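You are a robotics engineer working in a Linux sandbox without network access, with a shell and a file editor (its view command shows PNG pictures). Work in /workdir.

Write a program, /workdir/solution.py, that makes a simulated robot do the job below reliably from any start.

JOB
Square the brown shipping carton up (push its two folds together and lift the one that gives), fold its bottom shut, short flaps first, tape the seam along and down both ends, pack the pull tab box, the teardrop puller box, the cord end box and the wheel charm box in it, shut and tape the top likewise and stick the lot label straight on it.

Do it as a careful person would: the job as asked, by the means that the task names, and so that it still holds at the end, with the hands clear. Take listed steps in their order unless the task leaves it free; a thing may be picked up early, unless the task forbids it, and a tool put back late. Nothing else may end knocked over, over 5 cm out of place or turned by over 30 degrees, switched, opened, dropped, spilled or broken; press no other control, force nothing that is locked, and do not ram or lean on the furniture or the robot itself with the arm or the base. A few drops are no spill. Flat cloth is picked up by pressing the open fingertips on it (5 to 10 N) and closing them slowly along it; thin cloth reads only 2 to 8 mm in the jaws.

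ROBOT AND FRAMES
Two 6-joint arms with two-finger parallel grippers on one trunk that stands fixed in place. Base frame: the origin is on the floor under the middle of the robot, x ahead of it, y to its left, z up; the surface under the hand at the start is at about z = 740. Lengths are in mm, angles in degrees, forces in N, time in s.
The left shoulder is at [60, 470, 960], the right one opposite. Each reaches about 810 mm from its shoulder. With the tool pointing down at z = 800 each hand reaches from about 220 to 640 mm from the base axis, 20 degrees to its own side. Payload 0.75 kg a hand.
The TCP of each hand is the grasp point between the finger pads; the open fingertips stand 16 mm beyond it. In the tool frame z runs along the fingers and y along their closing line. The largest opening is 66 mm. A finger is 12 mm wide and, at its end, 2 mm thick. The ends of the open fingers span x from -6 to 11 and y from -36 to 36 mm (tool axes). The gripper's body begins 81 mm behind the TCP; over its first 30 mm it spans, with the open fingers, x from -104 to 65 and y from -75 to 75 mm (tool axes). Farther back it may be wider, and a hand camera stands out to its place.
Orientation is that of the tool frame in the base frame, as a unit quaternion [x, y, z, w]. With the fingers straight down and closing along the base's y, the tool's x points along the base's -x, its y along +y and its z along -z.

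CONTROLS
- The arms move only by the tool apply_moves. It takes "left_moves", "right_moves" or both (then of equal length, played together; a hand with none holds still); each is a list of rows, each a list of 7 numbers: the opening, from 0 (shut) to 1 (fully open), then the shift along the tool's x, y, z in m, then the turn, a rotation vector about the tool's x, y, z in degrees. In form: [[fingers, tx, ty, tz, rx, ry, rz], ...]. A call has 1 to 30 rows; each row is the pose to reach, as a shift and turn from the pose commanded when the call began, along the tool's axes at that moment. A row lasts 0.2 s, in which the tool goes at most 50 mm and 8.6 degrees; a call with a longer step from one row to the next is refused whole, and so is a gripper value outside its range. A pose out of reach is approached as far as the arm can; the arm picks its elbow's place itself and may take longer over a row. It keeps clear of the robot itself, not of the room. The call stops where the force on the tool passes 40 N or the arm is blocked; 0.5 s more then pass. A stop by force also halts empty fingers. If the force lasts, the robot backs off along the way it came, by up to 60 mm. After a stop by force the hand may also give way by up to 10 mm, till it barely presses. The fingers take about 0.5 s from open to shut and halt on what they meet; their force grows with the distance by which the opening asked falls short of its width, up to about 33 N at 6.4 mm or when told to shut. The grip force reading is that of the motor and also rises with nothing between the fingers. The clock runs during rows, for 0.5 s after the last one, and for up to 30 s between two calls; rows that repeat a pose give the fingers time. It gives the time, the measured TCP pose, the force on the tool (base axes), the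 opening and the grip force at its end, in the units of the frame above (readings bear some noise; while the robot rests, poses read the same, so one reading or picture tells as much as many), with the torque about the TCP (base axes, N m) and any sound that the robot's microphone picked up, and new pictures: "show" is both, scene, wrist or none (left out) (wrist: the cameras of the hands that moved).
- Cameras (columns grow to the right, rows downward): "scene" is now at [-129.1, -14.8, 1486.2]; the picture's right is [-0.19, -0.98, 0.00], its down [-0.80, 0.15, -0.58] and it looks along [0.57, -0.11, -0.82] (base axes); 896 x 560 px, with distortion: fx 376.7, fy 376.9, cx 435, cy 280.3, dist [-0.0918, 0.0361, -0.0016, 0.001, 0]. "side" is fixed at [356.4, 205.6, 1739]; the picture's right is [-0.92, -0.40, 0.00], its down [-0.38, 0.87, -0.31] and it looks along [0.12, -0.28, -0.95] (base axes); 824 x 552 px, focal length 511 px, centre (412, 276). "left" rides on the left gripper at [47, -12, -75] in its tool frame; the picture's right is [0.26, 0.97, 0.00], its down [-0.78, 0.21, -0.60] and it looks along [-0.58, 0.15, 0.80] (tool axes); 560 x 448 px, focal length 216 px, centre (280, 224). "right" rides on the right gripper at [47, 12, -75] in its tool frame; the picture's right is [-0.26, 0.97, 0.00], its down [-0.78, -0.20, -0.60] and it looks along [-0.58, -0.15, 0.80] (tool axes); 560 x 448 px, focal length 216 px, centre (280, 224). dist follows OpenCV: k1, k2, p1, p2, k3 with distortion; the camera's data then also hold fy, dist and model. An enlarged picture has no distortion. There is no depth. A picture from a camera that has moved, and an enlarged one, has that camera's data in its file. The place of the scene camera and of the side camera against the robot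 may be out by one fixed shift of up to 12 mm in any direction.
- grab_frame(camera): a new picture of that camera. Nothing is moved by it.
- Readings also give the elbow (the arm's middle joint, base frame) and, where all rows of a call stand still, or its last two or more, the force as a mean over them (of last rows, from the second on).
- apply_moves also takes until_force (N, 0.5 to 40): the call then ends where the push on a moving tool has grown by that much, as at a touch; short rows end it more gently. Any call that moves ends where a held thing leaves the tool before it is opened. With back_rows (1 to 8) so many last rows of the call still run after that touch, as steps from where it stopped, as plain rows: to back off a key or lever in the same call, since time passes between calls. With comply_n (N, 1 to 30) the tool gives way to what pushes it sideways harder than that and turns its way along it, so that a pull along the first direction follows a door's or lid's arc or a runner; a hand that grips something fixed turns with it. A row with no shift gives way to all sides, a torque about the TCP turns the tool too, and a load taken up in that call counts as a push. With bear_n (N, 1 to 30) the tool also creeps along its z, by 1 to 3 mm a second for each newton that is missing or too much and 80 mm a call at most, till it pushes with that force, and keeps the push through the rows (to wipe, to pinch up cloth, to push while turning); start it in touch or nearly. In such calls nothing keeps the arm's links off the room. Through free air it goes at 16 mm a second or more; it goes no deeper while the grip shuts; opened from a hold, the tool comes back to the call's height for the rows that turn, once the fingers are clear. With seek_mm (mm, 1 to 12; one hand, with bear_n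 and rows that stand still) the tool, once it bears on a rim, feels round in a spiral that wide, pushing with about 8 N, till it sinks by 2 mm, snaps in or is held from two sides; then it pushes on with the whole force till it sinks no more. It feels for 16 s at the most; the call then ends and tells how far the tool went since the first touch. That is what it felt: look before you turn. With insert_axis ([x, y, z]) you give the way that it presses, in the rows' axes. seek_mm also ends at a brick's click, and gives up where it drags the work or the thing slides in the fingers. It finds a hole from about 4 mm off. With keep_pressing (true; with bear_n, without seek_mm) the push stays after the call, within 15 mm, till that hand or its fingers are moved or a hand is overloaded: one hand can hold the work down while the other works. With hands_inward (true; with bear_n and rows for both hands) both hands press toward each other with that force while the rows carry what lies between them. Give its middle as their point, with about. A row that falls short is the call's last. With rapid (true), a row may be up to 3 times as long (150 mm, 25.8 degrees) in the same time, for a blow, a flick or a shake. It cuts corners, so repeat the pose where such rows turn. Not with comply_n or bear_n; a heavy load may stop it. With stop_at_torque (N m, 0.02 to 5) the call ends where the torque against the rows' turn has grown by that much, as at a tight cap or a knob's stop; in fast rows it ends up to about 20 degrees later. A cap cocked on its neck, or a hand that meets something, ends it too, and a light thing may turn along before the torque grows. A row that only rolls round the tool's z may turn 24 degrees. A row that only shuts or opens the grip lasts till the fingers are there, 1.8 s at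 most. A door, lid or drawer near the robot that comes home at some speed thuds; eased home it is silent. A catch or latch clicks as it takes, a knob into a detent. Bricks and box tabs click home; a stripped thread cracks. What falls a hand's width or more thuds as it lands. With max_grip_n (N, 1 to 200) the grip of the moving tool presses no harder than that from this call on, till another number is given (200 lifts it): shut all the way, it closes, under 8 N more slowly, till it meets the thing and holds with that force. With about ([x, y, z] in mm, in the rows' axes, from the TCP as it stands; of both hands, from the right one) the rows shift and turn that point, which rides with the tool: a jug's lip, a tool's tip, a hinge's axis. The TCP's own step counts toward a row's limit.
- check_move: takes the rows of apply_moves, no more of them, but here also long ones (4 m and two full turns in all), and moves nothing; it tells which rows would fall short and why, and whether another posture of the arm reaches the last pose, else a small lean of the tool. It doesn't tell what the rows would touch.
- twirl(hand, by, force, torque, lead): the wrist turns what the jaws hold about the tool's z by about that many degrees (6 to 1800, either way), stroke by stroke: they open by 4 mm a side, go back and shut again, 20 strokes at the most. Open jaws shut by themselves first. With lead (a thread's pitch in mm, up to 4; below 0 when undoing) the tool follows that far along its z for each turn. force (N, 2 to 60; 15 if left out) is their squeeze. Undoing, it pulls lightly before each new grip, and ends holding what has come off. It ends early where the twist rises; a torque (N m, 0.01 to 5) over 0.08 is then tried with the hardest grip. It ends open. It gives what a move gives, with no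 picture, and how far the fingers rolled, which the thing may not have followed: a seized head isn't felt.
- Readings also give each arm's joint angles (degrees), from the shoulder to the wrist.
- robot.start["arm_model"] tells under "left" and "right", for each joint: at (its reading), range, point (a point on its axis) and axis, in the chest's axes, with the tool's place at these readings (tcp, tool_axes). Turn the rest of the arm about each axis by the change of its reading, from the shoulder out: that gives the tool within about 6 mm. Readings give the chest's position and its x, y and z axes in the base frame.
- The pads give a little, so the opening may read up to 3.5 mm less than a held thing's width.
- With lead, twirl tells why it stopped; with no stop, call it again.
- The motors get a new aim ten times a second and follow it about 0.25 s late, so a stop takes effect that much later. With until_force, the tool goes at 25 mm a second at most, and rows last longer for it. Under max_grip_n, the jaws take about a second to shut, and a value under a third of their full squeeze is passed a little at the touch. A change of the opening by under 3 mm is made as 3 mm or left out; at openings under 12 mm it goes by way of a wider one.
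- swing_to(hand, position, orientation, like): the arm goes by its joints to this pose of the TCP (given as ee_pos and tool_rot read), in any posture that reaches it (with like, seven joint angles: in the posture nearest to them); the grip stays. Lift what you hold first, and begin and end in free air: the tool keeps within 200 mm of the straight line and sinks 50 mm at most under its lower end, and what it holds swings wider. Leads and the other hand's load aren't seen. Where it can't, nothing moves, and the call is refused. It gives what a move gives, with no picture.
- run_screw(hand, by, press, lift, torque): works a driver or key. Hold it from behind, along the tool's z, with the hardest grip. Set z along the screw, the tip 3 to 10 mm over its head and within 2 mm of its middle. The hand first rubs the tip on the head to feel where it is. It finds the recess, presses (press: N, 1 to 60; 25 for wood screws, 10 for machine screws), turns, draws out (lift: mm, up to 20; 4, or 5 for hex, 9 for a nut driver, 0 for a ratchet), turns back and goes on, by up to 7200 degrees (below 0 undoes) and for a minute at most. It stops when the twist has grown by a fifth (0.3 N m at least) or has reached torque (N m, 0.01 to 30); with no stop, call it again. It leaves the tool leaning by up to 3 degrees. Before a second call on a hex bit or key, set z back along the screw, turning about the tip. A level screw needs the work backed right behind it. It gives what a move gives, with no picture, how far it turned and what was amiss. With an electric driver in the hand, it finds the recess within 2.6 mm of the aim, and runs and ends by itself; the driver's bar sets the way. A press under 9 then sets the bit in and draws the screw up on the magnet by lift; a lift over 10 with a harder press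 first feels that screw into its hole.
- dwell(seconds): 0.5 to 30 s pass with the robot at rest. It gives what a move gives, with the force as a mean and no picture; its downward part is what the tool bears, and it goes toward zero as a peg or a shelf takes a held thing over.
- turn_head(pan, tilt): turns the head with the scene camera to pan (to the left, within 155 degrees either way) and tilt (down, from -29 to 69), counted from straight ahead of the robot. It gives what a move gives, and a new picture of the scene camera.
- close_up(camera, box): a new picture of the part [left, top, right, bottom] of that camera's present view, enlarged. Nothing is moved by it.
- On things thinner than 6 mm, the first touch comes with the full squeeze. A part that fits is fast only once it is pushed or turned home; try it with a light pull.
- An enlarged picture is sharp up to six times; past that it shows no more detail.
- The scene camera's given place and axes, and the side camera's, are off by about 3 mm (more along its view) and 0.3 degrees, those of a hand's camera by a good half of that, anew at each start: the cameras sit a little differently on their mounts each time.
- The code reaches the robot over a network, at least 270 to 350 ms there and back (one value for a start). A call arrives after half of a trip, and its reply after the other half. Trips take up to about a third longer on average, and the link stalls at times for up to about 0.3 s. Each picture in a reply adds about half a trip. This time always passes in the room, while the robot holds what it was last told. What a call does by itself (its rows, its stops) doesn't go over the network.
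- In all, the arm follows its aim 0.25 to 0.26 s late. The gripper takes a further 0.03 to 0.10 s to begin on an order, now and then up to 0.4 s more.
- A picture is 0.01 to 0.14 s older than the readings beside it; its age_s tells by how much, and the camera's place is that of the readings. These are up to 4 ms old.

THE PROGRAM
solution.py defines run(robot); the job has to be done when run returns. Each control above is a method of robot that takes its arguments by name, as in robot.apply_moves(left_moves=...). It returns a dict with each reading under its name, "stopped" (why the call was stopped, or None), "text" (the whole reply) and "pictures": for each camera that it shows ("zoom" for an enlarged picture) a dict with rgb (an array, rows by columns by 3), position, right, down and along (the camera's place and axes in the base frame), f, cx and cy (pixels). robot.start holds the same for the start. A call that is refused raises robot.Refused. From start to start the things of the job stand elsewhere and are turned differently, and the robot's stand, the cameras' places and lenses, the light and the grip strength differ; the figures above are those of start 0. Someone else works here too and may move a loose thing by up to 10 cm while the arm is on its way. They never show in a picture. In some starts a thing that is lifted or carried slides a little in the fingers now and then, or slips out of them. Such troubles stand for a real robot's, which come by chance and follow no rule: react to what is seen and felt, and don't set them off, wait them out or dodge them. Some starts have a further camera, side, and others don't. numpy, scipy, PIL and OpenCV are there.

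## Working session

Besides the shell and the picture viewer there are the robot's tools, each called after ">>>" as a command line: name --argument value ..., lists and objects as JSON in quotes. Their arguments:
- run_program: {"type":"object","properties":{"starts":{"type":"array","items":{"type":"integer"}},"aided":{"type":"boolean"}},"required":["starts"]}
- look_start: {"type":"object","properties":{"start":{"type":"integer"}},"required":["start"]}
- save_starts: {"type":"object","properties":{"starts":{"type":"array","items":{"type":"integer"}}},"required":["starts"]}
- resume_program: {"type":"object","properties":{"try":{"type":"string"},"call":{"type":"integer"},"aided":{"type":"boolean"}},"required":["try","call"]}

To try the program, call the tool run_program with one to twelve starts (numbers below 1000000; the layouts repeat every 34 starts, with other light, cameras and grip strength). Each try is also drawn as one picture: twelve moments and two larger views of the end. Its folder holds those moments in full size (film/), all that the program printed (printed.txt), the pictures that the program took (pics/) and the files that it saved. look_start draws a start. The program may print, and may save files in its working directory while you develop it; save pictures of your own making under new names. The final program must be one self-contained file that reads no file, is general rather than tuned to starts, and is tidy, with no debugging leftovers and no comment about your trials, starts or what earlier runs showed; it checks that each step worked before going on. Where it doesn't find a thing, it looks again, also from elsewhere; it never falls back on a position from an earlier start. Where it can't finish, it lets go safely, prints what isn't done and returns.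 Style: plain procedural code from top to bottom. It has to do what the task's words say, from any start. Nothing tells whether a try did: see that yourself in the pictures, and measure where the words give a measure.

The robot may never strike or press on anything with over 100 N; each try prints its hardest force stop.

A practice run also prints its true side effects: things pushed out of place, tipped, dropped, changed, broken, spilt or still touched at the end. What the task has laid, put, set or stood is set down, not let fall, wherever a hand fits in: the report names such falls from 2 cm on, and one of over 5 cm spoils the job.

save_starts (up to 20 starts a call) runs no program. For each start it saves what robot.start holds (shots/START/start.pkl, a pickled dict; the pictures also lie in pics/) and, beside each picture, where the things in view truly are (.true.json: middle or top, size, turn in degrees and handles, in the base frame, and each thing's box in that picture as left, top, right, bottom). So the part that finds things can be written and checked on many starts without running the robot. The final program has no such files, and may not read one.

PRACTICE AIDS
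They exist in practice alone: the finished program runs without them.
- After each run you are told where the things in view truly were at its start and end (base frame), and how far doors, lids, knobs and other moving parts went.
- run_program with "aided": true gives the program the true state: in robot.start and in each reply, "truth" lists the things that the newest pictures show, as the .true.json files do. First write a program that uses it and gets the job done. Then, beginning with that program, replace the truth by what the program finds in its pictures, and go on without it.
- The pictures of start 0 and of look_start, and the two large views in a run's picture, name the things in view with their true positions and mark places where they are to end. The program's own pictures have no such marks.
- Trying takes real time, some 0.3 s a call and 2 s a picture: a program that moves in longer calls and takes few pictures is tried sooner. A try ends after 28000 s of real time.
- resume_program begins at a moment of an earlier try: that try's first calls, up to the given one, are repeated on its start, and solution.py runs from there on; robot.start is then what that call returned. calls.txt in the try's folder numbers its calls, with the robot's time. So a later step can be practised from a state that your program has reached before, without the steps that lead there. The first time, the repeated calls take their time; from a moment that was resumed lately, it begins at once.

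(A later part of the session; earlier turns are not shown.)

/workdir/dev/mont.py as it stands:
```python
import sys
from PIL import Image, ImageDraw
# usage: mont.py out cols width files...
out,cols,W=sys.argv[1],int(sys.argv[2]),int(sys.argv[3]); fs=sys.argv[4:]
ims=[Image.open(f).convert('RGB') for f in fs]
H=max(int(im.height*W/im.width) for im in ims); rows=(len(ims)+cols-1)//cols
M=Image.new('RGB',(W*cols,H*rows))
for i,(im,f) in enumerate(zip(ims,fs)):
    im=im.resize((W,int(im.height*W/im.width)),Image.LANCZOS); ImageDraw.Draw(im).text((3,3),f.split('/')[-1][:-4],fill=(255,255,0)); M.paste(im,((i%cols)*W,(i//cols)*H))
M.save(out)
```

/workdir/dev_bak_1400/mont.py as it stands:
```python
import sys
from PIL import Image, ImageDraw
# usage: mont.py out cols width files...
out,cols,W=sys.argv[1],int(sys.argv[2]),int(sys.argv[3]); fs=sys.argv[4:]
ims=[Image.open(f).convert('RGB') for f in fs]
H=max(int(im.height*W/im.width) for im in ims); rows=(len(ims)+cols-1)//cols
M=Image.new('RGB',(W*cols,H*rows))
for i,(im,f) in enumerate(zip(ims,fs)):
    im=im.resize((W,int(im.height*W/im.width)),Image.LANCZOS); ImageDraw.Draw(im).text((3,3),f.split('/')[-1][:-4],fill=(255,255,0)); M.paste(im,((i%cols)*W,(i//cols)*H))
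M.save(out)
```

```bash
cd /workdir && cat dev/dbg.py; cat b.sh r.sh k.sh dev/dry.py; ls runs | tail -15; ls runs/088_start41
```

```text
# ---- debugging aids
import builtins, json
from PIL import Image
np.set_printoptions(precision=1, suppress=True, linewidth=200)
T = {}
MEM = {}; WARN=[0]
def print(*a):
    if bot is not None and hasattr(bot, 'apply_moves'): builtins.print(*a, file=open('out.txt', 'a'))
    else: builtins.print(*a)
def rep(h, tag='', J=0):
    a = arm[h]
    print(f"{tag} t={latest['time']:.0f} {h[0]} aim {aim(h)} err {point(h)-aim(h)} rot {rotvec(a['facing']@a['R'].T)} F {a['force']} w {a['width']}" + (f" J {a['angles']}" if J else ''))
def dproj(c, P):
    d = np.atleast_2d(vec(P)) - c['position']; x = d@c['right']/(d@c['along']); y = d@c['down']/(d@c['along'])
    if c.get('dist') is not None:
        k1, k2, p1, p2, k3 = c['dist']; r2 = x*x+y*y; k = 1+r2*(k1+r2*(k2+r2*k3))
        x, y = x*k+2*p1*x*y+p2*(r2+2*x*x), y*k+p1*(r2+2*y*y)+2*p2*x*y
    return np.column_stack([c['cx']+c['f']*x, c['cy']+c.get('fy', c['f'])*y])
def dsave(p, name):
    Image.fromarray(p['rgb']).save(name+'.png')
    json.dump({k: (np.asarray(v).tolist()) for k, v in p.items() if k != 'rgb'}, open(name+'.json', 'w'))
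def snap(cam, name, P=None, size=300):
    c = p = bot.grab_frame(camera=cam)['pictures'][cam]
    if P is not None:
        u, v = dproj(c, P)[0]; H, W = c['rgb'].shape[:2]; hw = min(W/2, c['f']*size/2/np.linalg.norm(vec(P)-c['position'])); hh = hw*H/W
        u = np.clip(u, hw, W-hw); v = np.clip(v, hh, H-hh)
        p = bot.close_up(camera=cam, box=[int(u-hw), int(v-hh), int(u+hw), int(v+hh)])['pictures']['zoom']
    dsave(p, name); return p
def tru(*names, cams=('scene', 'side')):
    T.clear()
    for c in cams:
        if c=='side' and not MEM.get('side'): continue
        for t in bot.grab_frame(camera=c).get('truth') or []: T[t['name'].replace('brown shipping carton', 'C')] = t
    for n, t in T.items():
        if any(k in n for k in names): print('   ', n, {k: v for k, v in t.items() if k in ('centre', 'top', 'yaw', 'tilt', 'now', 'foot_top_z')})
    return T
def angs(tag='', cams=('side',)):
    tru(cams=cams)
    print('  ', tag, ' '.join(f"{''.join(w[0] for w in n.split()[1:])}={t['now']:.0f}" for n, t in sorted(T.items()) if 'now' in t and abs(t['now']) > 1.5), '|', ' '.join(f"{n} {t.get('centre', t.get('top'))} y{t['yaw']} t{t.get('tilt')}" for n, t in T.items() if n in ('C', 'C inside')))
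def flat_truth():
    t = tru()['C inside']; C = rz(t['yaw']+90); c = vec(t['top'][0], t['top'][1], 0)+C@vec(40, 0, 0)
    return C, (lambda x, y, z: c+C@vec(x, y, z))
import pickle, zlib, base64
SKIP=[None]
def resume(robot):
    global bot
    STATE=min(STATES,key=lambda s:abs(s['time']-robot.start['time'])); st=pickle.loads(zlib.decompress(base64.b64decode(STATE['blob'])))
    bot=robot; arm.update(st['arm']); eyes.update(st['eyes']); seen.update(st['seen']); site.update(st['site']); carton.update(st['carton']); gun.update(st['gun']); MEM.update(st['mem']); MEM['aided']='truth' in robot.start; SKIP[0]=STATE['name']
    if carton: carton.setdefault('bent',{})
    take_readings(robot.start)
def mark(name):
    take_readings(bot.dwell(seconds=.5))
    blob=base64.b64encode(zlib.compress(pickle.dumps(dict(arm=arm,eyes=eyes,seen=seen,site=site,carton=carton,gun=gun,mem=MEM)))).decode()
    open('marks.txt', 'a').write(name+' '+json.dumps(dict(time=latest['time'],name=name,blob=blob))+'\n')
class Done(Exception): pass
def stage(name):
    if SKIP[0] is not None:
        if SKIP[0]!=name: return False
        SKIP[0]=None
    elif name==globals().get('UNTIL'): raise Done
    else: mark(name)
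    note('--',name); return True


def others(cams=('side','scene')):
    tru(cams=cams)
    for n,t in T.items():
        if not n.startswith('C ') and not n.endswith('box') and 'label' not in n and 'leaflet' not in n: print('     ',n,{k:v for k,v in t.items() if k not in('name','box')})
def gun_true(zguess):
    """true gun pose (origin, axes) from truth"""
    g=tru()['red tape gun']; c=vec(g['centre']); d=unit(vec(g['handles'][0])-c)
    u=unit(UP-d*(UP@d)); v=np.cross(d,u); al=np.clip(cosd(g['tilt'])/u[2],-1,1)
    z=max((al*u+s*np.sqrt(1-al*al)*v for s in(1,-1)),key=lambda z:z@zguess)
    a=np.degrees(np.arctan2(-17.5,-93.7)); x=rot(-a*z)@d
    return c,np.column_stack([x,np.cross(z,x),z])
ROLLER=vec(141.5,-50.5,0)
def gun_calib():
    a=arm['right']; c,G=gun_true(-a['facing'][:,2])
    a['contact']=a['facing'].T@(c+G@ROLLER-a['at']); Q=(G@DOWN).T@a['facing']
    print('  gun roller in hand',a['contact'],'rot',rotvec(Q),'true roller',c+G@ROLLER); return Q
def carton_true():
    """centre and axes (x along length left->right wall, y front->back wall, z bottom->top) of the erected carton"""
    tru(); X=Z=None; pts=[]
    A=lambda n,k='axis': vec(T[n][k])
    print('   T',{n[2:]:(t.get('pivot'),t.get('axis'),t.get('now')) for n,t in T.items() if n.startswith('C ') and 'pivot' in t}, T.get('C'), T.get('C inside'))
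def carton_pose(show=True):
    """true centre and axes of the squared carton: X toward the left wall, Y toward the back wall, Z toward its top"""
    tru(); rows=[];
    loc={'left bottom flap':(-112,0,-42),'right bottom flap':(112,0,-42),'left top flap':(-112,0,42),'right top flap':(112,0,42),'front bottom flap':(0,-76,-46),'back bottom flap':(0,77,-46),'front top flap':(0,-76,46),'back top flap':(0,77,46)}
    A=[];B=[]
    for n,l in loc.items():
        if 'C '+n in T: A.append(l); B.append(T['C '+n]['pivot'])
    for n,l in {'C':(0,-76,0),'C back wall':(0,77,0),'C left wall':(-112,0,0),'C right wall':(112,0,0)}.items():
        if n in T: A.append(l); B.append(T[n]['centre'])
    if len(A)<3 or np.linalg.matrix_rank(vec(A)-A[0],5)<2: return vec(*carton['centre'][:2],0),rz(carton['yaw']+90)
    A=vec(A)*[-1,1,1];B=vec(B); r,e=Rotation.align_vectors(B-B.mean(0),A-A.mean(0)); F=r.as_matrix(); c=B.mean(0)-F@A.mean(0)
    if show: builtins.print('   carton',c,'X',np.round(F[:,0],2).tolist(),'Z',np.round(F[:,2],2).tolist(),f'n{len(A)} e{e/len(A)**.5:.1f}',' '.join(f"{''.join(w[0] for w in n.split()[1:])}={t['now']:.0f}" for n, t in sorted(T.items()) if 'now' in t and abs(t['now']) > 1.5),file=open('out.txt','a'))
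    return c,F
_take=take_readings
def take_readings(reply):
    for l in reply.get('text','').split('\n'):
        if l and not l.startswith(('time:','left_','right_','chest','head','left joints allow','right joints allow','picture','truth')) and 'stops so far' not in l: print('   >>',l[:260])
    return _take(reply)
_command_for=command_for
def command_for(h,p,R,push):
    r=_command_for(h,p,R,push); q=arm[h]['q']; lo,hi=arm[h]['range']
    if (q[2]<30 or (q-lo).min()<3 or (hi-q).min()<3) and latest['time']!=WARN[0]: WARN[0]=latest['time']; print('   !! limit',h,p,q)
    return r

def kframe(show=True):
    """work frame of the standing carton: s along the seam (leftward), c across (away), z true height"""
    c,F=carton_pose(show); s=F[:,0]*np.sign(F[1,0]); s=unit([s[0],s[1],0]); K=np.column_stack([s,np.cross(s,UP),UP])
    return K,(lambda *v: vec(c[0],c[1],0)+K@vec(*v))
DRY=False; EXPECT=None
def expect(c,X,Z):
    global EXPECT
    EXPECT=vec(c),np.column_stack([unit(X),np.cross(unit(Z),unit(X)),unit(Z)])
AIDED=[True]
def check(tag):
    if DRY or not MEM['aided']: return
    MEM['side']=False; c,F=carton_pose(False); K=np.column_stack([carton['s'],carton['c'],UP]); sx=F[:,0]*np.sign(F[:,0]@carton['s'])
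    d=K.T@(c-carton['centre']); fl=' '.join(f"{''.join(w[0] for w in n.split()[1:])}={t['now']:.0f}" for n, t in sorted(T.items()) if 'now' in t and abs(t['now']) > 1.5 and n.split()[1:]!=['back','wall'])
    x=''
    if arm['right']['load']>2 and 'red tape gun' in T:
        g,G=gun_true(-arm['right']['facing'][:,2]); x=f"roller {K.T@(g+G@ROLLER-vec(c[0],c[1],0))} a {np.degrees(np.arctan2(-G[2,0],-G[:,0]@K[:,0])):.0f}"
    print(f"{tag:9s} t={latest['time']:.0f} d {d} yaw {np.degrees(np.arctan2(-sx[0],sx[1]))-carton['yaw']:.1f} tilt {np.degrees(np.arccos(np.abs(F[2]).max())):.0f} {fl} | L {K.T@(point('left')-aim('left'))} R {K.T@(point('right')-aim('right'))}",x)
MARKS=()
def see():
    c,F=carton_pose(False); sx=F[:,0]*np.sign(F[1,0]); return stand_at(c,np.degrees(np.arctan2(-sx[0],sx[1])))
def note(*a): print(f"[{latest['time']:.0f}]",*[np.round(x,1) if isinstance(x,(float,np.floating)) else np.round(vec(x),1) if isinstance(x,(list,tuple)) else x for x in a])
NV=[0]
def noteview(tag,view,mask,parts,pose,share,guess=None):
    if tag=='carton' and MEM.get('aided'): tru(); view['truth']=dict(T,guess=guess,pose=pose,parts=parts)
    NV[0]+=1; name=f'{tag}{NV[0]:02d}'; note(name,pose,'share %.2f'%share); im=view['rgb'].copy(); e=rim(view,mask,parts)
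    if len(e):
        for p,g in zip(e,gaps(view,e,parts)): cv2.circle(im,tuple(map(int,p)),2,(0,255,0) if abs(g)<2.5 else (255,0,255) if g>0 else (0,0,255),-1)
    Image.fromarray(im).save(name+'.png'); keepview(name,view)
def keepview(name,view):
    import pickle; pickle.dump({**{k:view[k] for k in('camera','position','axes','f','centre')},'png':cv2.imencode('.png',view['rgb'])[1],'truth':dict(view.get('truth',{}))},open(name+'.pkl','wb'))
def flat_report(tag,goal=None):
    if DRY or not MEM['aided']: return
    tru(cams=('scene',)); t=T.get('C'); w=T['C left wall']['now'] if 'C left wall' in T else 180-T['C back wall']['now'] if 'C back wall' in T else None
    note(tag,'true',t and (t['centre'],t['yaw']+90,t.get('tilt')).__repr__(),'wall',w,'goal',goal,'L',point('left')-aim('left'),'R',point('right')-aim('right'))
def box_report(tag,name,*poses):
    if DRY or not MEM['aided']: return
    tru(cams=('left','scene')); t=T.get(name); a=arm['left']
    if not t: return note(tag,name,'unseen')
    x=[vec(*(p[:2]-t['centre'][:2]),upper_side(p[2]-t['yaw'])) for p in poses]
    if a['holds']: x+=['in hand',a['facing'].T@(vec(t['centre'])-point('left')),'tilt',t.get('tilt'),'w',a['width']]
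    note(tag,name[:5],*x)
def gun_report():
    if DRY or not MEM['aided']: return
    a=arm['right']; tru(cams=('scene','right'))
    if 'red tape gun' not in T: return
    c,G=gun_true(-a['facing'][:,2]); note('  gun true roller',a['facing'].T@(c+G@ROLLER-a['at']),'rot',rotvec(a['facing'].T@G@DOWN),'seen',in_hand(ROLLER_ON_GUN,gun['slip']))
def label_report(tag):
    if DRY or not MEM['aided']: return
    tru(cams=('scene','left')); K=np.column_stack([carton['s'],carton['c'],UP]); t=T.get('lot label')
    if t: note(tag,K.T@(vec(t['centre'])-carton['centre']),'yaw',upper_side(t['yaw']-carton['yaw']),t['tilt'],t['foot_top_z'],'w',arm['left']['width'])
import traceback
_send=send
def send(rows,*a,**o):
    w=' '.join(f'{f.name}:{f.lineno}' for f in traceback.extract_stack() if f.filename==send.__code__.co_filename and f.name not in('run','job','both','go','move','send','attempt','<module>'))
    try: return _send(rows,*a,**o)
    finally:
        if not DRY: open('log.txt','a').write(f"{latest['time']:.0f} {w} "+' | '.join(f"{h[0]} {aim(h).round()} e{point(h)-aim(h)} r{rotvec(arm[h]['facing']@arm[h]['R'].T).round()} F{arm[h]['force'].round()} w{arm[h]['width']} q{arm[h]['angles'].round()}" for h in rows).replace('. ',' ').replace('.]',']').replace('  ',' ').replace('  ',' ').replace('[ ','[')+'\n')
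# ---- end of aids
#!/bin/bash
# b.sh files... : build solution.py from core + dbg + given dev files
cd /workdir; f=""; for x in "$@"; do f="$f dev/$x.py"; done; cat dev/core.py dev/dbg.py $f > solution.py; python3 -m py_compile solution.py
#!/bin/bash
# r.sh [UNTIL=stage] run:mark ... : build solution.py for resumes at these marks; prints the call numbers
cd /workdir
python3 - "$@" > dev/_state.py <<'P'
import sys,glob,json
S=[]
for a in sys.argv[1:]:
    if '=' in a: print('%s=%r'%tuple(a.split('='))); continue
    run,mk=a.split(':'); d=sorted(glob.glob(f'/workdir/runs/{run}*'),key=len)[0]
    L=[l for l in open(d+'/marks.txt') if l.split()[0]==mk][-1]; st=json.loads(L.split(' ',1)[1]); S.append(st)
    print(d.split('/')[-1],[l.strip() for l in open(d+'/calls.txt') if 'dwell' in l and abs(float(l.split()[1])-st['time'])<.6],file=sys.stderr)
print('STATES=%r'%S)
P
./b.sh _state vision find steps prep m2
#!/bin/bash
# k.sh run from [to]
./l.sh "$@" | sed -E 's/ (bbf|fbf|lbf|rbf)=90//g; s/ (btf|ftf|ltf|rtf)=90//g; s/ \| L \[[^]]*\]//'
"""dry.py [start]: plays solution.py on a kinematic stand-in; prints per-call joint margins where they are poor"""
import sys,pickle,builtins,traceback,numpy as np
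G={'__name__':'sol'}; exec(compile(open('/workdir/solution.py').read(),'solution.py','exec'),G); globals().update({k:v for k,v in G.items() if k not in('print','__name__')})
VERB='-v' in sys.argv
sys.path.insert(0,'/workdir/dev'); from sweep import cloud; CL=cloud(.5)[::3]
class Dry:
    class Refused(Exception): pass
    def __init__(s,st):
        s.start=st; s.q={h:vec(st[h+'_joint angles'])[JOINTS] for h in HANDS}; s.t=0; s.g={h:1 for h in HANDS}; s.cmd={}
        start_arms(s)
    def reply(s):
        r={'stopped':None,'text':'heard: rip','time':s.t,'chest position':s.start['chest position']}
        for h in HANDS:
            p,R=forward(h,s.q[h])[:2]
            r.update({h+'_ee_pos':p,h+'_tool_rot':Rotation.from_matrix(R).as_quat(),h+'_joint angles':np.insert(s.q[h],2,0),h+'_wrist_force':np.zeros(3),h+'_torque':np.zeros(3),h+'_gripper_width':max(66*s.g[h],51 if getattr(s,'grip',0)==14 and h=='left' else 21 if arm[h]['contact'] is G['MIDDLE'] else 3),h+'_gripper_force':0})
        return r
    def line(s): return ' '.join([f'{f.name}:{f.lineno}' for f in traceback.extract_stack() if f.filename=='solution.py' and f.lineno>OFFS and f.name not in('run','job','both')][-2:])
    def apply_moves(s,**k):
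        s.grip=k.get('max_grip_n',getattr(s,'grip',0))
        for h in HANDS:
            if h+'_moves' not in k: continue
            p0,R0=s.cmd[h]; Q=[s.q[h]]; miss=0
            for r in k[h+'_moves']:
                s.cmd[h]=p0+R0@vec(r[1:4])*1000,R0@rot(r[4:]); s.g[h]=r[0]; q,m=inverse(h,*s.cmd[h],Q[-1]); Q.append(q); miss=max(miss,m)
            Q=vec(Q); s.q[h]=Q[-1]; lo,hi=arm[h]['range']; mar=np.minimum(Q-lo,hi-Q).min(0); jump=np.abs(np.diff(Q,axis=0)).max()
            bad=[f'miss {miss:.0f}']*int(miss>1)+[f'elbow {Q[:,2].min():.0f}']*int(Q[:,2].min()<38)+[f'pitch {np.abs(Q[:,4]).min():.0f}']*int(np.abs(Q[:,4]).min()<13)+[f'j{mar.argmin()} margin {mar.min():.0f}']*int(mar.min()<5)+[f'jump {jump:.0f}']*int(jump>22)
            P=np.vstack([CL@(R0@rot(r[4:])).T+p0+R0@vec(r[1:4])*1000 for r in k[h+'_moves']]); P=P[P[:,2]<843]; bad+=[f'plate {P[:,0].min():.0f}'] if len(P) and P[:,0].min()<183 else []
            if arm[h]['holds']=='tape gun':
                zz=[-(R0@rot(r[4:]))[2,2] for r in k[h+'_moves'] if (p0+R0@vec(r[1:4])*1000)[2]>850]; bad+=[f'steep {max(zz):.2f}'] if zz and max(zz)>.52 else []
            if bad or VERB: print('L',s.line(),h[0],aim(h).round(),Q[-1].round(),*bad)
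        s.t+=.2*len(r)+1; return s.reply()
    def swing_to(s,hand,position,orientation,like=None):
        s.cmd[hand]=vec(position),Rotation.from_quat(orientation).as_matrix(); s.q[hand],m=inverse(hand,*s.cmd[hand],vec(like)[JOINTS])
        if m>1 or VERB: print('L',s.line(),'swing',hand,s.q[hand].round(),round(m))
        return s.reply()
    def dwell(s,seconds): return s.reply()
OFFS=open('/workdir/solution.py').read().split('# ---- end of aids')[0].count('\n')+1+(2 if 'STATES' in G else 0)
G['DRY']=True; G['print']=lambda *a:None
for n in ('snap','mark','others','angs','rep','note'): G[n]=lambda *a,**k:None
G['carton_pose']=lambda show=True:G['EXPECT']
def feel(ways,**k):
    for h in ways: G['move'](**{h:to(vec(*aim(h)[:2],744 if k.get('hold')==5 else 740))}); arm[h]['at']=arm[h]['p'].copy(); arm[h]['facing']=arm[h]['R']
    return True
G['feel']=feel; G['lag']=lambda h:np.zeros(3); G['require']=lambda *a:None
L=pickle.load(open('/workdir/dev/layouts.pkl','rb'))
if 'find' in G:
    G['find']=lambda name,hand=None:seen[name]
    G['glance']=lambda name,cam,near:near
    def sg(): gun['slip']=np.zeros(6); return 0
    G['see_gun_in_hand']=sg; G['look']=G['spot_rectangle']=G['keepview']=lambda *a:None
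    G['see_carton']=lambda parts,spread,guess:vec(guess)
    G['in_carton']=lambda name:name in PACKED; PACKED=set(); sl=G['slide_box']
    def slide(name): was=seen[name]; sl(name); print('SLIDE',name,was.round(),seen[name].round())
    G['slide_box']=slide
    G['far_things']=lambda:vec([(seen["label"][0]+45,y) for y in np.arange(-450,-140,20)+seen["label"][1]])
    def fr(tag,goal=None):
        if tag=='dragged': seen['flat carton']=goal
    G['flat_report']=fr
st=pickle.load(open('/workdir/shots/29/start.pkl','rb'))
for n in [int(a) for a in sys.argv[1:] if a.isdigit()] or [29]:
    print('== layout',n)
    if 'find' in G: carton.clear(); seen.clear(); seen.update({k:v.copy() for k,v in L[n].items() if k in THINGS}); G['table_edges']=lambda:L[n]['edges']
    try: G['run'](Dry(st))
    except Trouble as e: print('TROUBLE',e)
    if 'find' in G and VERB: print({k[:4]:v.round().tolist() for k,v in seen.items()})
086_start52
086_start54
087_start43
088_start34
088_start35
088_start36
088_start37
088_start38
088_start41
088_start42
088_start45
088_start46
088_start47
088_start48
088_start49
calls.txt
carton01.pkl
carton01.png
film
film.png
log.txt
marks.txt
out.txt
pics
printed.txt
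solution.py
```

```bash
cd /workdir && cat runs/088_start41/out.txt | cut -c1-260 | tail -50; echo; tail -30 runs/088_start41/log.txt | cut -c1-260
```

```text
[66] search teardrop puller box
[66] search cord end box
[66] search wheel charm box
[66] search tape gun
[99] site [ 445.  -165.   -24.8] [ 395.8 -151.4    2.5] 237 442
[102] -- park
[113] hover teard [-3.  -0.8  0.5] [-1.8  1.5  0.5]
[123] lifted teard in hand [ 10.9   2.9 -10.9] tilt 0 w 51.8
[136] above teard in hand [ 10.4  -2.2 -10.5] tilt 1 w 51.8
[144] parked teard [ 0. -2.  0.]
[157] hover wheel [-3.4 -0.9  0. ] [-3.3  0.6  0.5]
[169] lifted wheel in hand [  7.1  -1.9 -11.6] tilt 0 w 51.8
[176] above wheel in hand [  9.1   2.7 -12.2] tilt 1 w 51.8
[184] parked wheel [0. 2. 0.]
[196] hover pull  [-2.5 -0.5  0.5] [-2.5  0.8  1. ]
[209] lifted pull  in hand [  8.3   3.  -13.1] tilt 1 w 51.8
[215] above pull  in hand [  9.    2.7 -12.5] tilt 1 w 51.8
[223] parked pull  [0. 2. 0.]
[234] hover cord  [-3.3 -0.1  0. ] [-3.7  1.3  0. ]
Trying again, as the cord end box was not gripped.
[254] search cord end box
[275] hover cord  [-3.1 -0.9  0.5] [-3.5  0.5  0.5]
[288] lifted cord  in hand [  8.5   1.1 -11.3] tilt 0 w 51.2
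[297] above cord  in hand [ 10.    2.4 -11.2] tilt 1 w 51.2
[305] parked cord  [-2.  3.  0.]
[316] -- square
[332] dragged true ([422.0, -156.0, 742.0], -10.0, 0) wall 2.0 goal [ 445.  -165.   -24.8] L [-0.4 -1.1  1.6] R [0.4 1.1 0.6]
[332] search flat carton
[356] dragged true ([443.0, -166.0, 742.0], -19.0, 0) wall 2.0 goal [ 445.  -165.   -24.8] L [-1.2 -1.1  1.5] R [0.1 2.7 1.1]
[370] dragged true ([469.0, -177.0, 742.0], -38.0, 0) wall 2.0 goal [ 445.  -165.   -24.8] L [-1.4 -1.   1.6] R [-0.9  3.1  1.6]
[370] search flat carton
[395] dragged true ([429.0, -153.0, 742.0], -15.0, 0) wall 2.0 goal [ 445.  -165.   -24.8] L [-1.6 -1.   1.7] R [ 2.4  1.  -1.3]
[395] search flat carton
[419] dragged true ([440.0, -166.0, 742.0], -17.0, 0) wall 2.0 goal [ 445.  -165.   -24.8] L [-1.6 -1.   1.7] R [0.3 0.3 1.3]
[434] dragged true ([476.0, -183.0, 742.0], -43.0, 0) wall 2.0 goal [ 445.  -165.   -24.8] L [-1.6 -0.9  1.7] R [-1.7 -0.4  1. ]
[434] search flat carton
Trying again, as the flat carton could not be slid to a free place.
[463] dragged true ([457.0, -169.0, 742.0], -30.0, 0) wall 2.0 goal [ 445.  -165.   -24.8] L [2.6 1.4 1.9] R [2.  0.2 3.5]
[477] dragged true ([451.0, -165.0, 742.0], -24.0, 0) wall 2.0 goal [ 445.  -165.   -24.8] L [3.1 1.6 2.1] R [2.4 2.3 2.3]
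   >> left hand out of reach, approached as far as the arm can: row 1 (row 1: the arm would meet the robot's body; short by 9.0 mm and 0.0 degrees)
Trying again, as a pose was out of reach.
   >> left hand out of reach, approached as far as the arm can: row 8 (row 8: the arm would meet the robot's body; short by 15.0 mm and 0.0 degrees)
The hands were held up, as a pose was out of reach.
   >> left hand out of reach, approached as far as the arm can: row 6 (row 6: the arm would meet the robot's body; short by 15.0 mm and 0.0 degrees)
The hands were held up, as a pose was out of reach.
   >> left hand out of reach, approached as far as the arm can: row 6 (row 6: the arm would meet the robot's body; short by 15.0 mm and 0.0 degrees)
The hands were held up, as a pose was out of reach.
[521] carton01 [ 449.2 -163.5  -23.1    2.8] share 0.80
   >> left hand out of reach, approached as far as the arm can: row 1 (row 1: the arm would meet the robot's body; short by 8.0 mm and 0.0 degrees)
TROUBLE Trouble('a pose was out of reach') ['run:2101', 'job:2075', 'attempt:1584', 'square_carton:1977', 'hold_lip:1924', 'feel:330', 'move:295', 'send:533', 'send:258', 'require:347']

432 square_carton:1968 drag_flat_carton:1704 r [395 -274 749] e[-2.3 3.6 2.3] r[0 0 0] F[7 4 -5] w65.7 q[31 29 109 0 42 79]
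434 square_carton:1968 drag_flat_carton:1705 r [395 -274 900] e[-1.7 -0.4 1 ] r[0 0 -0] F[0 -0 -7] w65.7 q[30 12 101 0 67 79]
436 square_carton:1968 drag_flat_carton:1708 find:857 sightings:848 rest:818 r [395 -274 1000] e[-1.3 0 0.4] r[0 -0 -0] F[1 0 -6] w65.7 q[30 7 88 0 85 79]
440 square_carton:1968 drag_flat_carton:1708 find:857 sightings:848 rest:819 r [240 -520 1040] e[1.7 -0.3 2.1] r[0 0 -0] F[6 -1 2] w65.7 q[-13 -31 118 0 93 -13]
444 let_go:1572 l [240 520 1040] e[-1.6 -0.9 1.8] r[0 0 0] F[-0 0 0] w65.9 q[-15 -33 121 -0 93 -14] | r [240 -520 1040] e[0.6 -0.2 1.5] r[0 0 0] F[6 0 2] w65.7 q[-13 -31 118 0 93 -13]
451 square_carton:1968 drag_flat_carton:1697 r [393 -270 860] e[-0.3 -0 2.1] r[0 -0 0] F[-8 -4 1] w65.7 q[31 15 104 0 60 73]
453 square_carton:1968 drag_flat_carton:1701 r [393 -270 765] e[0.7 1.9 1.1] r[-0 -0 -0] F[2 1 5] w65.7 q[31 27 108 -0 45 74]
456 square_carton:1968 drag_flat_carton:1702 r [393 -270 749] e[-0 3.1 2.2] r[0 -0 -0] F[-1 -1 15] w65.4 q[31 29 109 0 42 74]
461 square_carton:1968 drag_flat_carton:1704 r [395 -274 749] e[2.4 2.9 2 ] r[0 -0 0] F[-6 -2 5] w65.5 q[30 29 108 0 42 55]
463 square_carton:1968 drag_flat_carton:1705 r [395 -274 900] e[2 0.2 3.5] r[0 0 0] F[0 1 -7] w65.7 q[30 13 100 0 68 55]
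466 square_carton:1968 drag_flat_carton:1697 r [396 -272 860] e[-0.4 0.1 1.6] r[0 0 0] F[2 0 4] w65.7 q[31 16 104 0 60 60]
468 square_carton:1968 drag_flat_carton:1701 r [396 -272 765] e[-1.9 0.7 1.7] r[-0 -0 -0] F[2 0 5] w65.7 q[31 27 108 -0 45 61]
471 square_carton:1968 drag_flat_carton:1702 r [396 -272 749] e[-2.3 0.8 2.1] r[0 0 0] F[-2 -1 13] w65.2 q[31 29 109 0 42 60]
475 square_carton:1968 drag_flat_carton:1704 r [395 -274 749] e[4.3 0.8 2.1] r[0 -1 1] F[-5 -2 5] w65.7 q[30 29 108 0 42 52]
477 square_carton:1968 drag_flat_carton:1705 r [395 -274 900] e[2.4 2.3 2.3] r[0 -0 0] F[1 0 -6] w65.7 q[31 13 100 0 67 53]
487 square_carton:1975 l [341 -73 850] e[-1.8 0.8 -0.4] r[-0 0 0] F[-4 10 3] w0.0 q[73 38 86 -64 32 14] | r [306 -406 847] e[-1.5 0.4 0.6] r[0 0 -0] F[8 0 -2] w65.7 q[-1 -10 144 43 42 -9]
489 square_carton:1977 hold_lip:1922 l [337 -98 762] e[-0.1 1.3 0.7] r[0 0 -0] F[-3 12 6] w0.0 q[74 52 78 -74 30 26]
491 square_carton:1977 hold_lip:1923 l [337 -98 750] e[-0.1 -0.3 0.8] r[-0 -0 -0] F[-3 11 6] w0.0 q[74 54 77 -75 30 27]
492 square_carton:1977 hold_lip:1924 feel:330 l [337 -98 742] e[-0.4 -0.7 4.3] r[0 -0 -0] F[-3 12 8] w0.0 q[74 54 77 -76 30 28]
495 square_carton:1977 hold_lip:1924 feel:330 l [336 -99 746] e[0.3 -0.1 0.6] r[-0 -0 0] F[2 -10 -8] w0.0 q[74 54 77 -76 30 28]
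500 let_go:1572 l [316 -87 776] e[0.4 -0.3 0.7] r[-0 -0 -0] F[3 -12 -8] w0.0 q[76 48 84 -77 31 30] | r [297 -426 896] e[0.1 0.8 0.5] r[0 -0 0] F[9 -1 -0] w65.7 q[-6 -19 140 37 54 -4]
504 let_go:1572 l [316 -87 779] e[-0.1 0.4 0.2] r[0 0 0] F[2 -9 -8] w0.0 q[76 48 84 -76 31 30] | r [294 -433 913] e[-0.2 0.7 1.1] r[0 -0 0] F[6 0 -1] w65.7 q[-8 -21 139 35 59 -2]
508 let_go:1572 l [316 -87 781] e[-0.1 0.2 0.4] r[0 0 0] F[1 -5 -7] w0.0 q[76 47 84 -76 31 30] | r [290 -441 930] e[-0.5 0.4 0.7] r[0 -0 0] F[5 -1 -0] w65.7 q[-10 -23 137 33 63 -1]
513 square_carton:1962 rest:818 l [316 -87 1000] e[-0.5 0.6 2.7] r[-0 0 -0] F[1 0 -6] w0.0 q[76 27 73 -42 48 -13] | r [290 -440 1000] e[1.1 -1.3 0.3] r[-0 -0 0] F[1 1 -6] w65.7 q[-10 -27 126 30 76 7]
521 square_carton:1962 rest:819 l [240 520 1040] e[1 -0.3 -0.4] r[0 0 -0] F[-5 -2 -7] w0.0 q[-14 -33 121 -0 92 -14] | r [240 -520 1040] e[2 -0.3 1.4] r[0 -0 0] F[1 -0 -4] w65.7 q[-3 -32 119 0 93 -3]
532 square_carton:1975 l [342 -73 850] e[-0.3 -1.4 1.7] r[-0 -0 0] F[-4 8 4] w0.0 q[73 38 86 -65 32 14] | r [306 -406 847] e[-1.6 1.1 0.5] r[0 -0 0] F[1 -1 5] w65.7 q[-0 -10 144 44 42 -9]
535 square_carton:1977 hold_lip:1922 l [337 -98 762] e[0.6 -1.9 1.2] r[0 0 0] F[-3 11 6] w0.0 q[74 52 77 -72 30 24]
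536 square_carton:1977 hold_lip:1923 l [337 -98 750] e[0.8 -2.4 3.4] r[-0 -0 0] F[-3 9 6] w0.0 q[74 54 76 -75 30 27]
537 square_carton:1977 hold_lip:1924 feel:330 l [337 -98 742] e[0.1 -1.3 3.9] r[-0 -0 0] F[-3 11 6] w0.0 q[74 55 76 -76 30 28]
540 square_carton:1977 hold_lip:1924 feel:330 l [337 -100 746] e[-0.5 -1 0.7] r[-0 0 -0] F[3 -10 -9] w0.0 q[74 55 76 -76 30 28]
```

View /workdir/runs/088_start41/film.png

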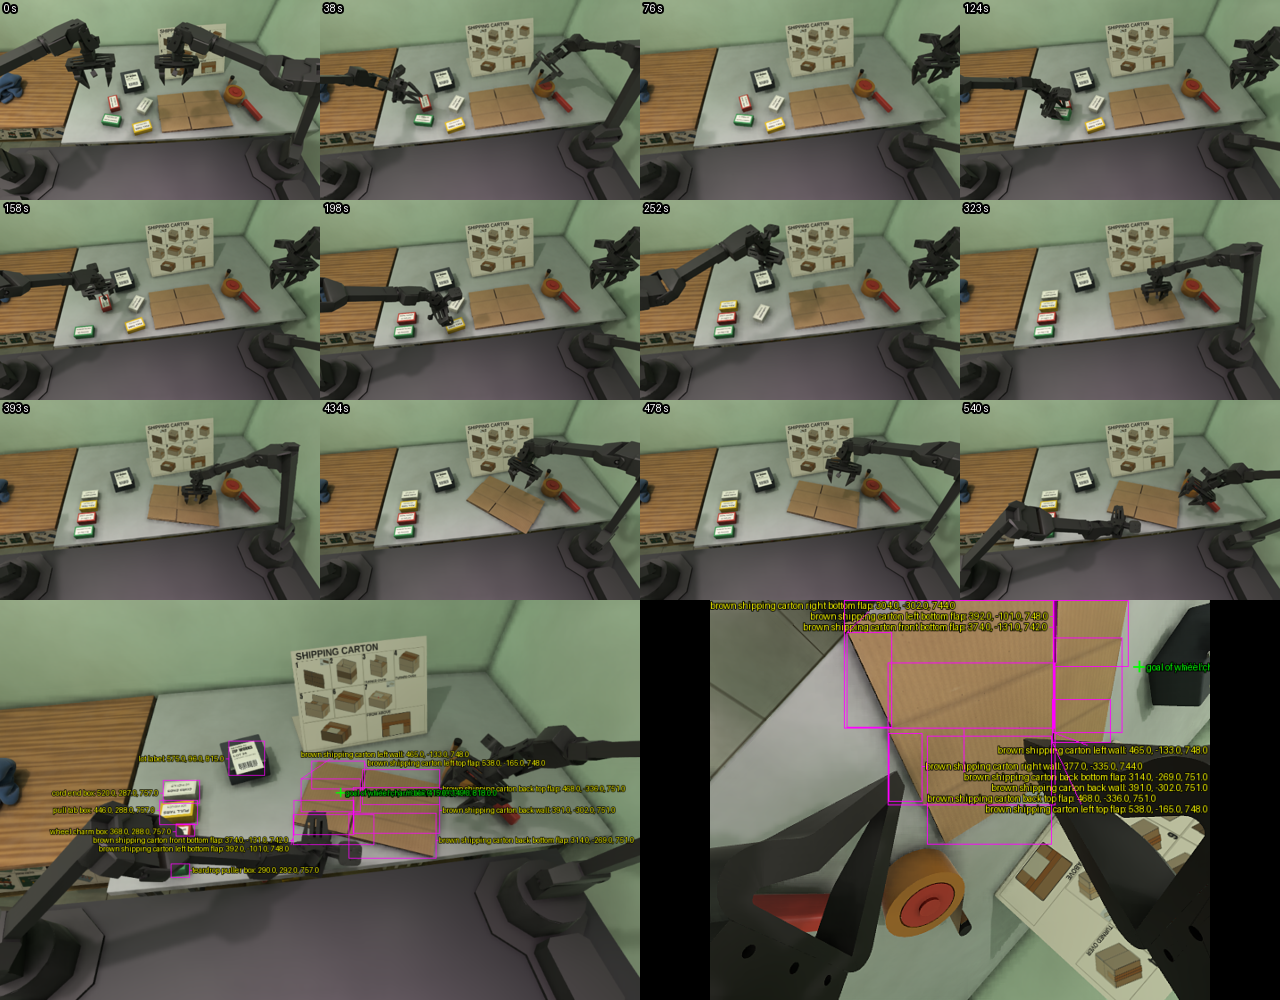

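```bash
cd /workdir && grep -n "calibrated" -A2 runs/088_start41/out.txt | cut -c1-330; echo ==46; sed -n '/-- square/,$p' runs/088_start46/out.txt | cut -c1-230 | head -60; grep -n "stand_carton_up" runs/088_start46/log.txt | cut -c1-200
```

```text
2:[58] calibrated [ 395.8 -151.4    2.5    5.1    5.5   -4.     0.1    0.3    0.2   -2.2   -1.8   -1.3    0.1   -0.1    0.    -0.7   -0.5    0.8    2.4    0.8    4.8    3.4    3.     0.3   -0.8    0.2    0.8   -0.1
3-    0.1   -0.     0.4   -0.5   -0.3    2.1   -1.6   -0.4   -7.1   -7.2   -5.7] [0.3 0.6 0.5 0.7 0.5 1.1 0.4 0.8 0.5 0.8 0.7 0.5 0.6 0.5 0.3]
4-[66] search label
==46
[257] -- square
[278] lip in 0 5.0
[281] lip 743.6 6.5 3.3
[296] 40 true ([493.0, -132.0, 742.0], -27.0, 0) wall 39.0 goal None L [ 2.  -1.3 -0. ] R [ 0.3 -2.3 -0.7]
[296] carton01 [ 489.9 -135.5  -28.3   39.4] share 0.59
[304] seat -0.6
[309] top true ([493.0, -132.0, 742.0], -27.0, 0) wall 133.7 goal None L [ 2.1 -1.2  0. ] R [-3.  -2.8 -9. ]
[316] rest true ([493.0, -132.0, 742.0], -27.0, 0) wall 82.2 goal None L [ 2.1 -1.2  0. ] R [ 0.6 -0.2 -0.8]
[316] carton02 [ 490.6 -139.2  -28.9   82.2] share 0.49
[316] seat -0.6
[324] seat -0.6
[328] top true ([493.0, -132.0, 742.0], -27.0, 0) wall 133.9 goal None L [ 2.1 -1.1  0. ] R [-3.8 -2.2 -8.5]
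[336] rest true ([493.0, -132.0, 742.0], -27.0, 0) wall 88.2 goal None L [ 2.1 -1.1  0. ] R [-0.4 -0.  -0.3]
[336] carton03 [ 489.9 -134.   -26.5   86.3] share 0.62
[336] seat -0.6
[354] left true ([481.0, -103.0, 742.0], -23.0, 0) wall 67.0 goal None L [-0.5 -0.5  0.7] R [-1.3 -0.8  1.6]
[356] -- stand
[356] carton04 [ 475.2 -106.4  -24.3   69. ] share 0.76
[364] carton05 [ 475.3 -106.6  -24.3   68.1] share 0.74
[387] carton06 [ 297.2 -135.2    2.3   -2.3] share 0.48
[392] -- shortb
[396] carton07 [ 294.9 -136.1    1.4   -1.5] share 0.52
Trying again, as the right flap was not gripped.
[423] carton08 [ 296.5 -135.5    2.7   -1.9] share 0.47
Trying again, as the right flap was not gripped.
[450] carton09 [ 292.7 -136.3   -0.     0.1] share 0.50
TROUBLE Trouble('the right flap was not gripped') ['run:2101', 'job:2088', 'attempt:1584', 'shut_flaps:1172', 'bend_right_flap:1052', 'pinch_flap:1040']
107:364 stand_carton_up:2037 r [324 -92 917] e[1.1 -0.1 1.2] r[0 -0 0] F[1 2 3] w52.8 q[79 26 118 -96 69 61]
108:369 stand_carton_up:2040 r [368 -87 911] e[-0.3 -0.4 -0.3] r[-1 0 0] F[-0 1 -9] w2.4 q[73 29 114 -101 66 59]
109:370 stand_carton_up:2044 r [366 -86 925] e[0.4 -0.2 -0.1] r[0 0 0] F[-2 -10 3] w2.4 q[74 31 114 -105 74 59]
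110:376 stand_carton_up:2047 r [462 -45 988] e[0.9 5.9 22 ] r[2 -2 -0] F[-9 -6 7] w9.2 q[39 32 57 25 69 -56]
111:378 stand_carton_up:2049 r [462 -45 967] e[-2.7 14.3 36.4] r[4 -3 1] F[9 11 24] w9.6 q[40 32 60 27 65 -58]
112:380 stand_carton_up:2051 r [462 -72 1015] e[1 0.1 0.8] r[-0 -0 -0] F[4 3 -5] w38.4 q[36 29 60 25 73 -57]
113:381 stand_carton_up:2054 rest:818 r [462 -72 1015] e[0.9 -0.1 1.3] r[-0 -0 -0] F[3 4 -5] w38.4 q[36 29 60 25 73 -57]
114:387 stand_carton_up:2054 rest:819 r [240 -520 1040] e[1.9 -1.2 0.2] r[-0 0 -0] F[8 -2 4] w38.4 q[-16 -32 122 -0 90 -15]
```

View /workdir/runs/088_start46/film.png

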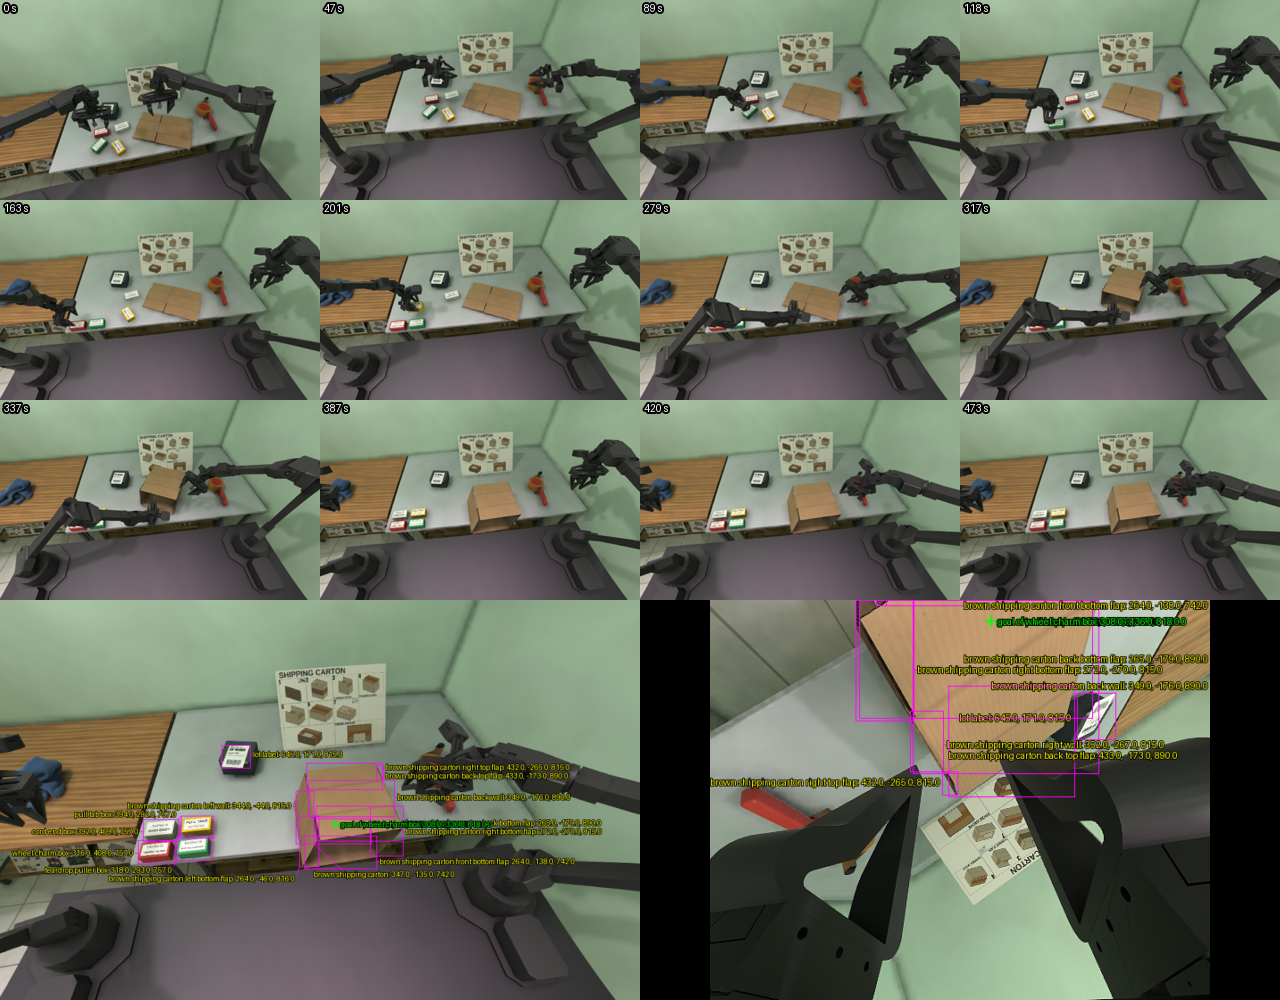

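```bash
cd /workdir && awk '$1>=325 && $1<=366' runs/088_start46/log.txt | cut -c1-300; grep -h " left true" runs/088_start*/out.txt runs/086_start*/out.txt | cut -c1-110; echo; for d in runs/088_start*; do grep " rest true" $d/out.txt | tail -1 | cut -c1-70; done; grep -h "site" runs/088_start46/out.txt
```

```text
328 square_carton:2004 r [451 -138 845] e[-3.8 -2.2 -8.5] r[-1 0 1] F[-7 -5 4] w66.0 q[33 23 110 74 21 -5]
332 square_carton:2007 sweep:1983 r [427 -181 874] e[0.3 1.5 -0.4] r[0 -0 -0] F[10 7 -6] w66.0 q[31 13 114 53 24 15]
336 square_carton:2008 sweep:1983 r [382 -263 871] e[-0.4 -0 -0.3] r[0 -0 0] F[10 6 -5] w66.0 q[24 3 125 39 30 23]
340 square_carton:2019 leave_lip:1947 l [381 -85 758] e[1.3 -0.1 -0.3] r[0 0 -0] F[6 -12 -11] w0.0 q[67 53 78 -77 23 22]
343 square_carton:2019 leave_lip:1948 l [368 -79 768] e[-0.3 0 -0.9] r[-0 -0 0] F[6 -12 -11] w16.0 q[68 50 82 -81 23 27]
346 square_carton:2020 l [382 -13 900] e[1 1.2 -1 ] r[0 -0 0] F[5 -11 -5] w16.0 q[63 26 97 -60 23 1] | r [354 -316 971] e[-2.3 -0.4 -0.6] r[-0 0 0] F[0 1 -8] w66.0 q[17 -15 124 29 51 31]
347 square_carton:2022 rest:818 l [382 -13 1000] e[1.7 1.3 1.8] r[0 -0 0] F[1 -0 -6] w16.0 q[63 18 88 -37 34 -25]
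354 square_carton:2022 rest:819 l [240 520 1040] e[-0.5 -0.5 0.7] r[-0 0 0] F[-5 -2 -6] w16.0 q[-14 -31 119 0 92 -14]
364 stand_carton_up:2037 r [324 -92 917] e[1.1 -0.1 1.2] r[0 -0 0] F[1 2 3] w52.8 q[79 26 118 -96 69 61]
[428] left true ([486.0, -84.0, 742.0], -36.0, 0) wall 70.0 goal None L [ 0.6 -1.1  0.1] R [0.9 2.1 1.9]
[441] left true ([461.0, -104.0, 742.0], -26.0, 0) wall 70.7 goal None L [ 0.4 -0.1 -0.5] R [0.5 0.3 0.7]
[535] left true ([435.0, -130.0, 742.0], -27.0, 0) wall 72.5 goal None L [-0.3  1.2 -1.2] R [0.9 1.8 2.1]
[378] left true ([478.0, -106.0, 742.0], -1.0, 0) wall 84.4 goal None L [0.5 0.3 0.2] R [1.9 0.5 2.9]
[451] left true ([486.0, -124.0, 742.0], -10.0, 0) wall 90.4 goal None L [0.3 1.2 0.8] R [-0.3  1.5  2.8]
[442] left true ([492.0, -203.0, 742.0], -19.0, 0) wall 89.9 goal None L [ 2.  -0.2 -1.8] R [ 1.6 -1.4  1.4]
[391] left true ([456.0, -146.0, 742.0], -31.0, 0) wall 74.3 goal None L [ 0.7  0.3 -0.1] R [ 1.3 -0.3  3.4]
[354] left true ([481.0, -103.0, 742.0], -23.0, 0) wall 67.0 goal None L [-0.5 -0.5  0.7] R [-1.3 -0.8  1.6]
[390] left true ([478.0, -104.0, 742.0], -1.0, 0) wall 83.6 goal None L [ 0.7 -0.3 -0.6] R [ 1.8 -0.7  3.1]
[374] left true ([506.0, -146.0, 742.0], -13.0, 0) wall 88.2 goal None L [ 0.6  0.4 -0.2] R [ 1.9 -0.7  2.5]
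[323] left true ([512.0, -124.0, 742.0], -2.0, 0) wall 84.3 goal None L [ 0.5 -0.3 -0.8] R [ 2.6 -1.5  3.5]
[411] left true ([445.0, -106.0, 742.0], -28.0, 0) wall 75.9 goal None L [ 1.9 -0.1  1.2] R [ 1.3 -1.2  2.3]
[433] left true ([477.0, -154.0, 742.0], -13.0, 0) wall 89.7 goal None L [0.4 0.2 0.5] R [ 1.1 -0.2  3.1]
[377] left true ([446.0, -233.0, 742.0], -28.0, 0) wall 91.9 goal None L [ 0.8 -1.3  0.4] R [ 0.9 -1.7  3.4]
[392] left true ([502.0, -73.0, 742.0], -10.0, 0) wall 89.6 goal None L [-0.1 -0.4  0.2] R [2.6 0.9 3.2]
[391] left true ([502.0, -154.0, 742.0], -8.0, 0) wall 88.5 goal None L [-0.   0.8  0.4] R [2.  0.5 1.4]
[312] left true ([513.0, -123.0, 742.0], -3.0, 0) wall 84.5 goal None L [-0.4 -0.   0.2] R [0.7 0.  4.2]
[368] left true ([449.0, -204.0, 742.0], -50.0, 0) wall 73.4 goal None L [1.4 0.5 0.1] R [ 0.4 -1.   1.8]
[369] left true ([470.0, -203.0, 742.0], -20.0, 0) wall 89.6 goal None L [ 0.1 -0.2  0.4] R [ 0.6 -1.   3. ]

[409] rest true ([489.0, -159.0, 742.0], -29.0, 0) wall 90.0 goal None
[424] rest true ([481.0, -130.0, 742.0], -25.0, 0) wall 90.2 goal None
[516] rest true ([454.0, -166.0, 742.0], -24.0, 0) wall 89.7 goal None
[359] rest true ([478.0, -106.0, 742.0], -1.0, 0) wall 84.5 goal None 
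[433] rest true ([486.0, -124.0, 742.0], -10.0, 0) wall 90.4 goal None
[423] rest true ([492.0, -203.0, 742.0], -19.0, 0) wall 90.1 goal None
[372] rest true ([478.0, -176.0, 742.0], -19.0, 0) wall 90.3 goal None
[336] rest true ([493.0, -132.0, 742.0], -27.0, 0) wall 88.2 goal None
[372] rest true ([478.0, -104.0, 742.0], -1.0, 0) wall 83.6 goal None 
[355] rest true ([506.0, -146.0, 742.0], -13.0, 0) wall 88.2 goal None
[304] rest true ([512.0, -124.0, 742.0], -2.0, 0) wall 84.4 goal None 
[67] site [ 479.4 -134.   -26.2] [ 479.4 -134.   -26.2] 282 490
```

```bash
cd /workdir && python3 dev/mont.py v/a.png 2 640 runs/088_start46/carton03.png runs/088_start46/carton04.png runs/088_start46/carton06.png runs/088_start46/carton07.png
```

```text
(no output)
```

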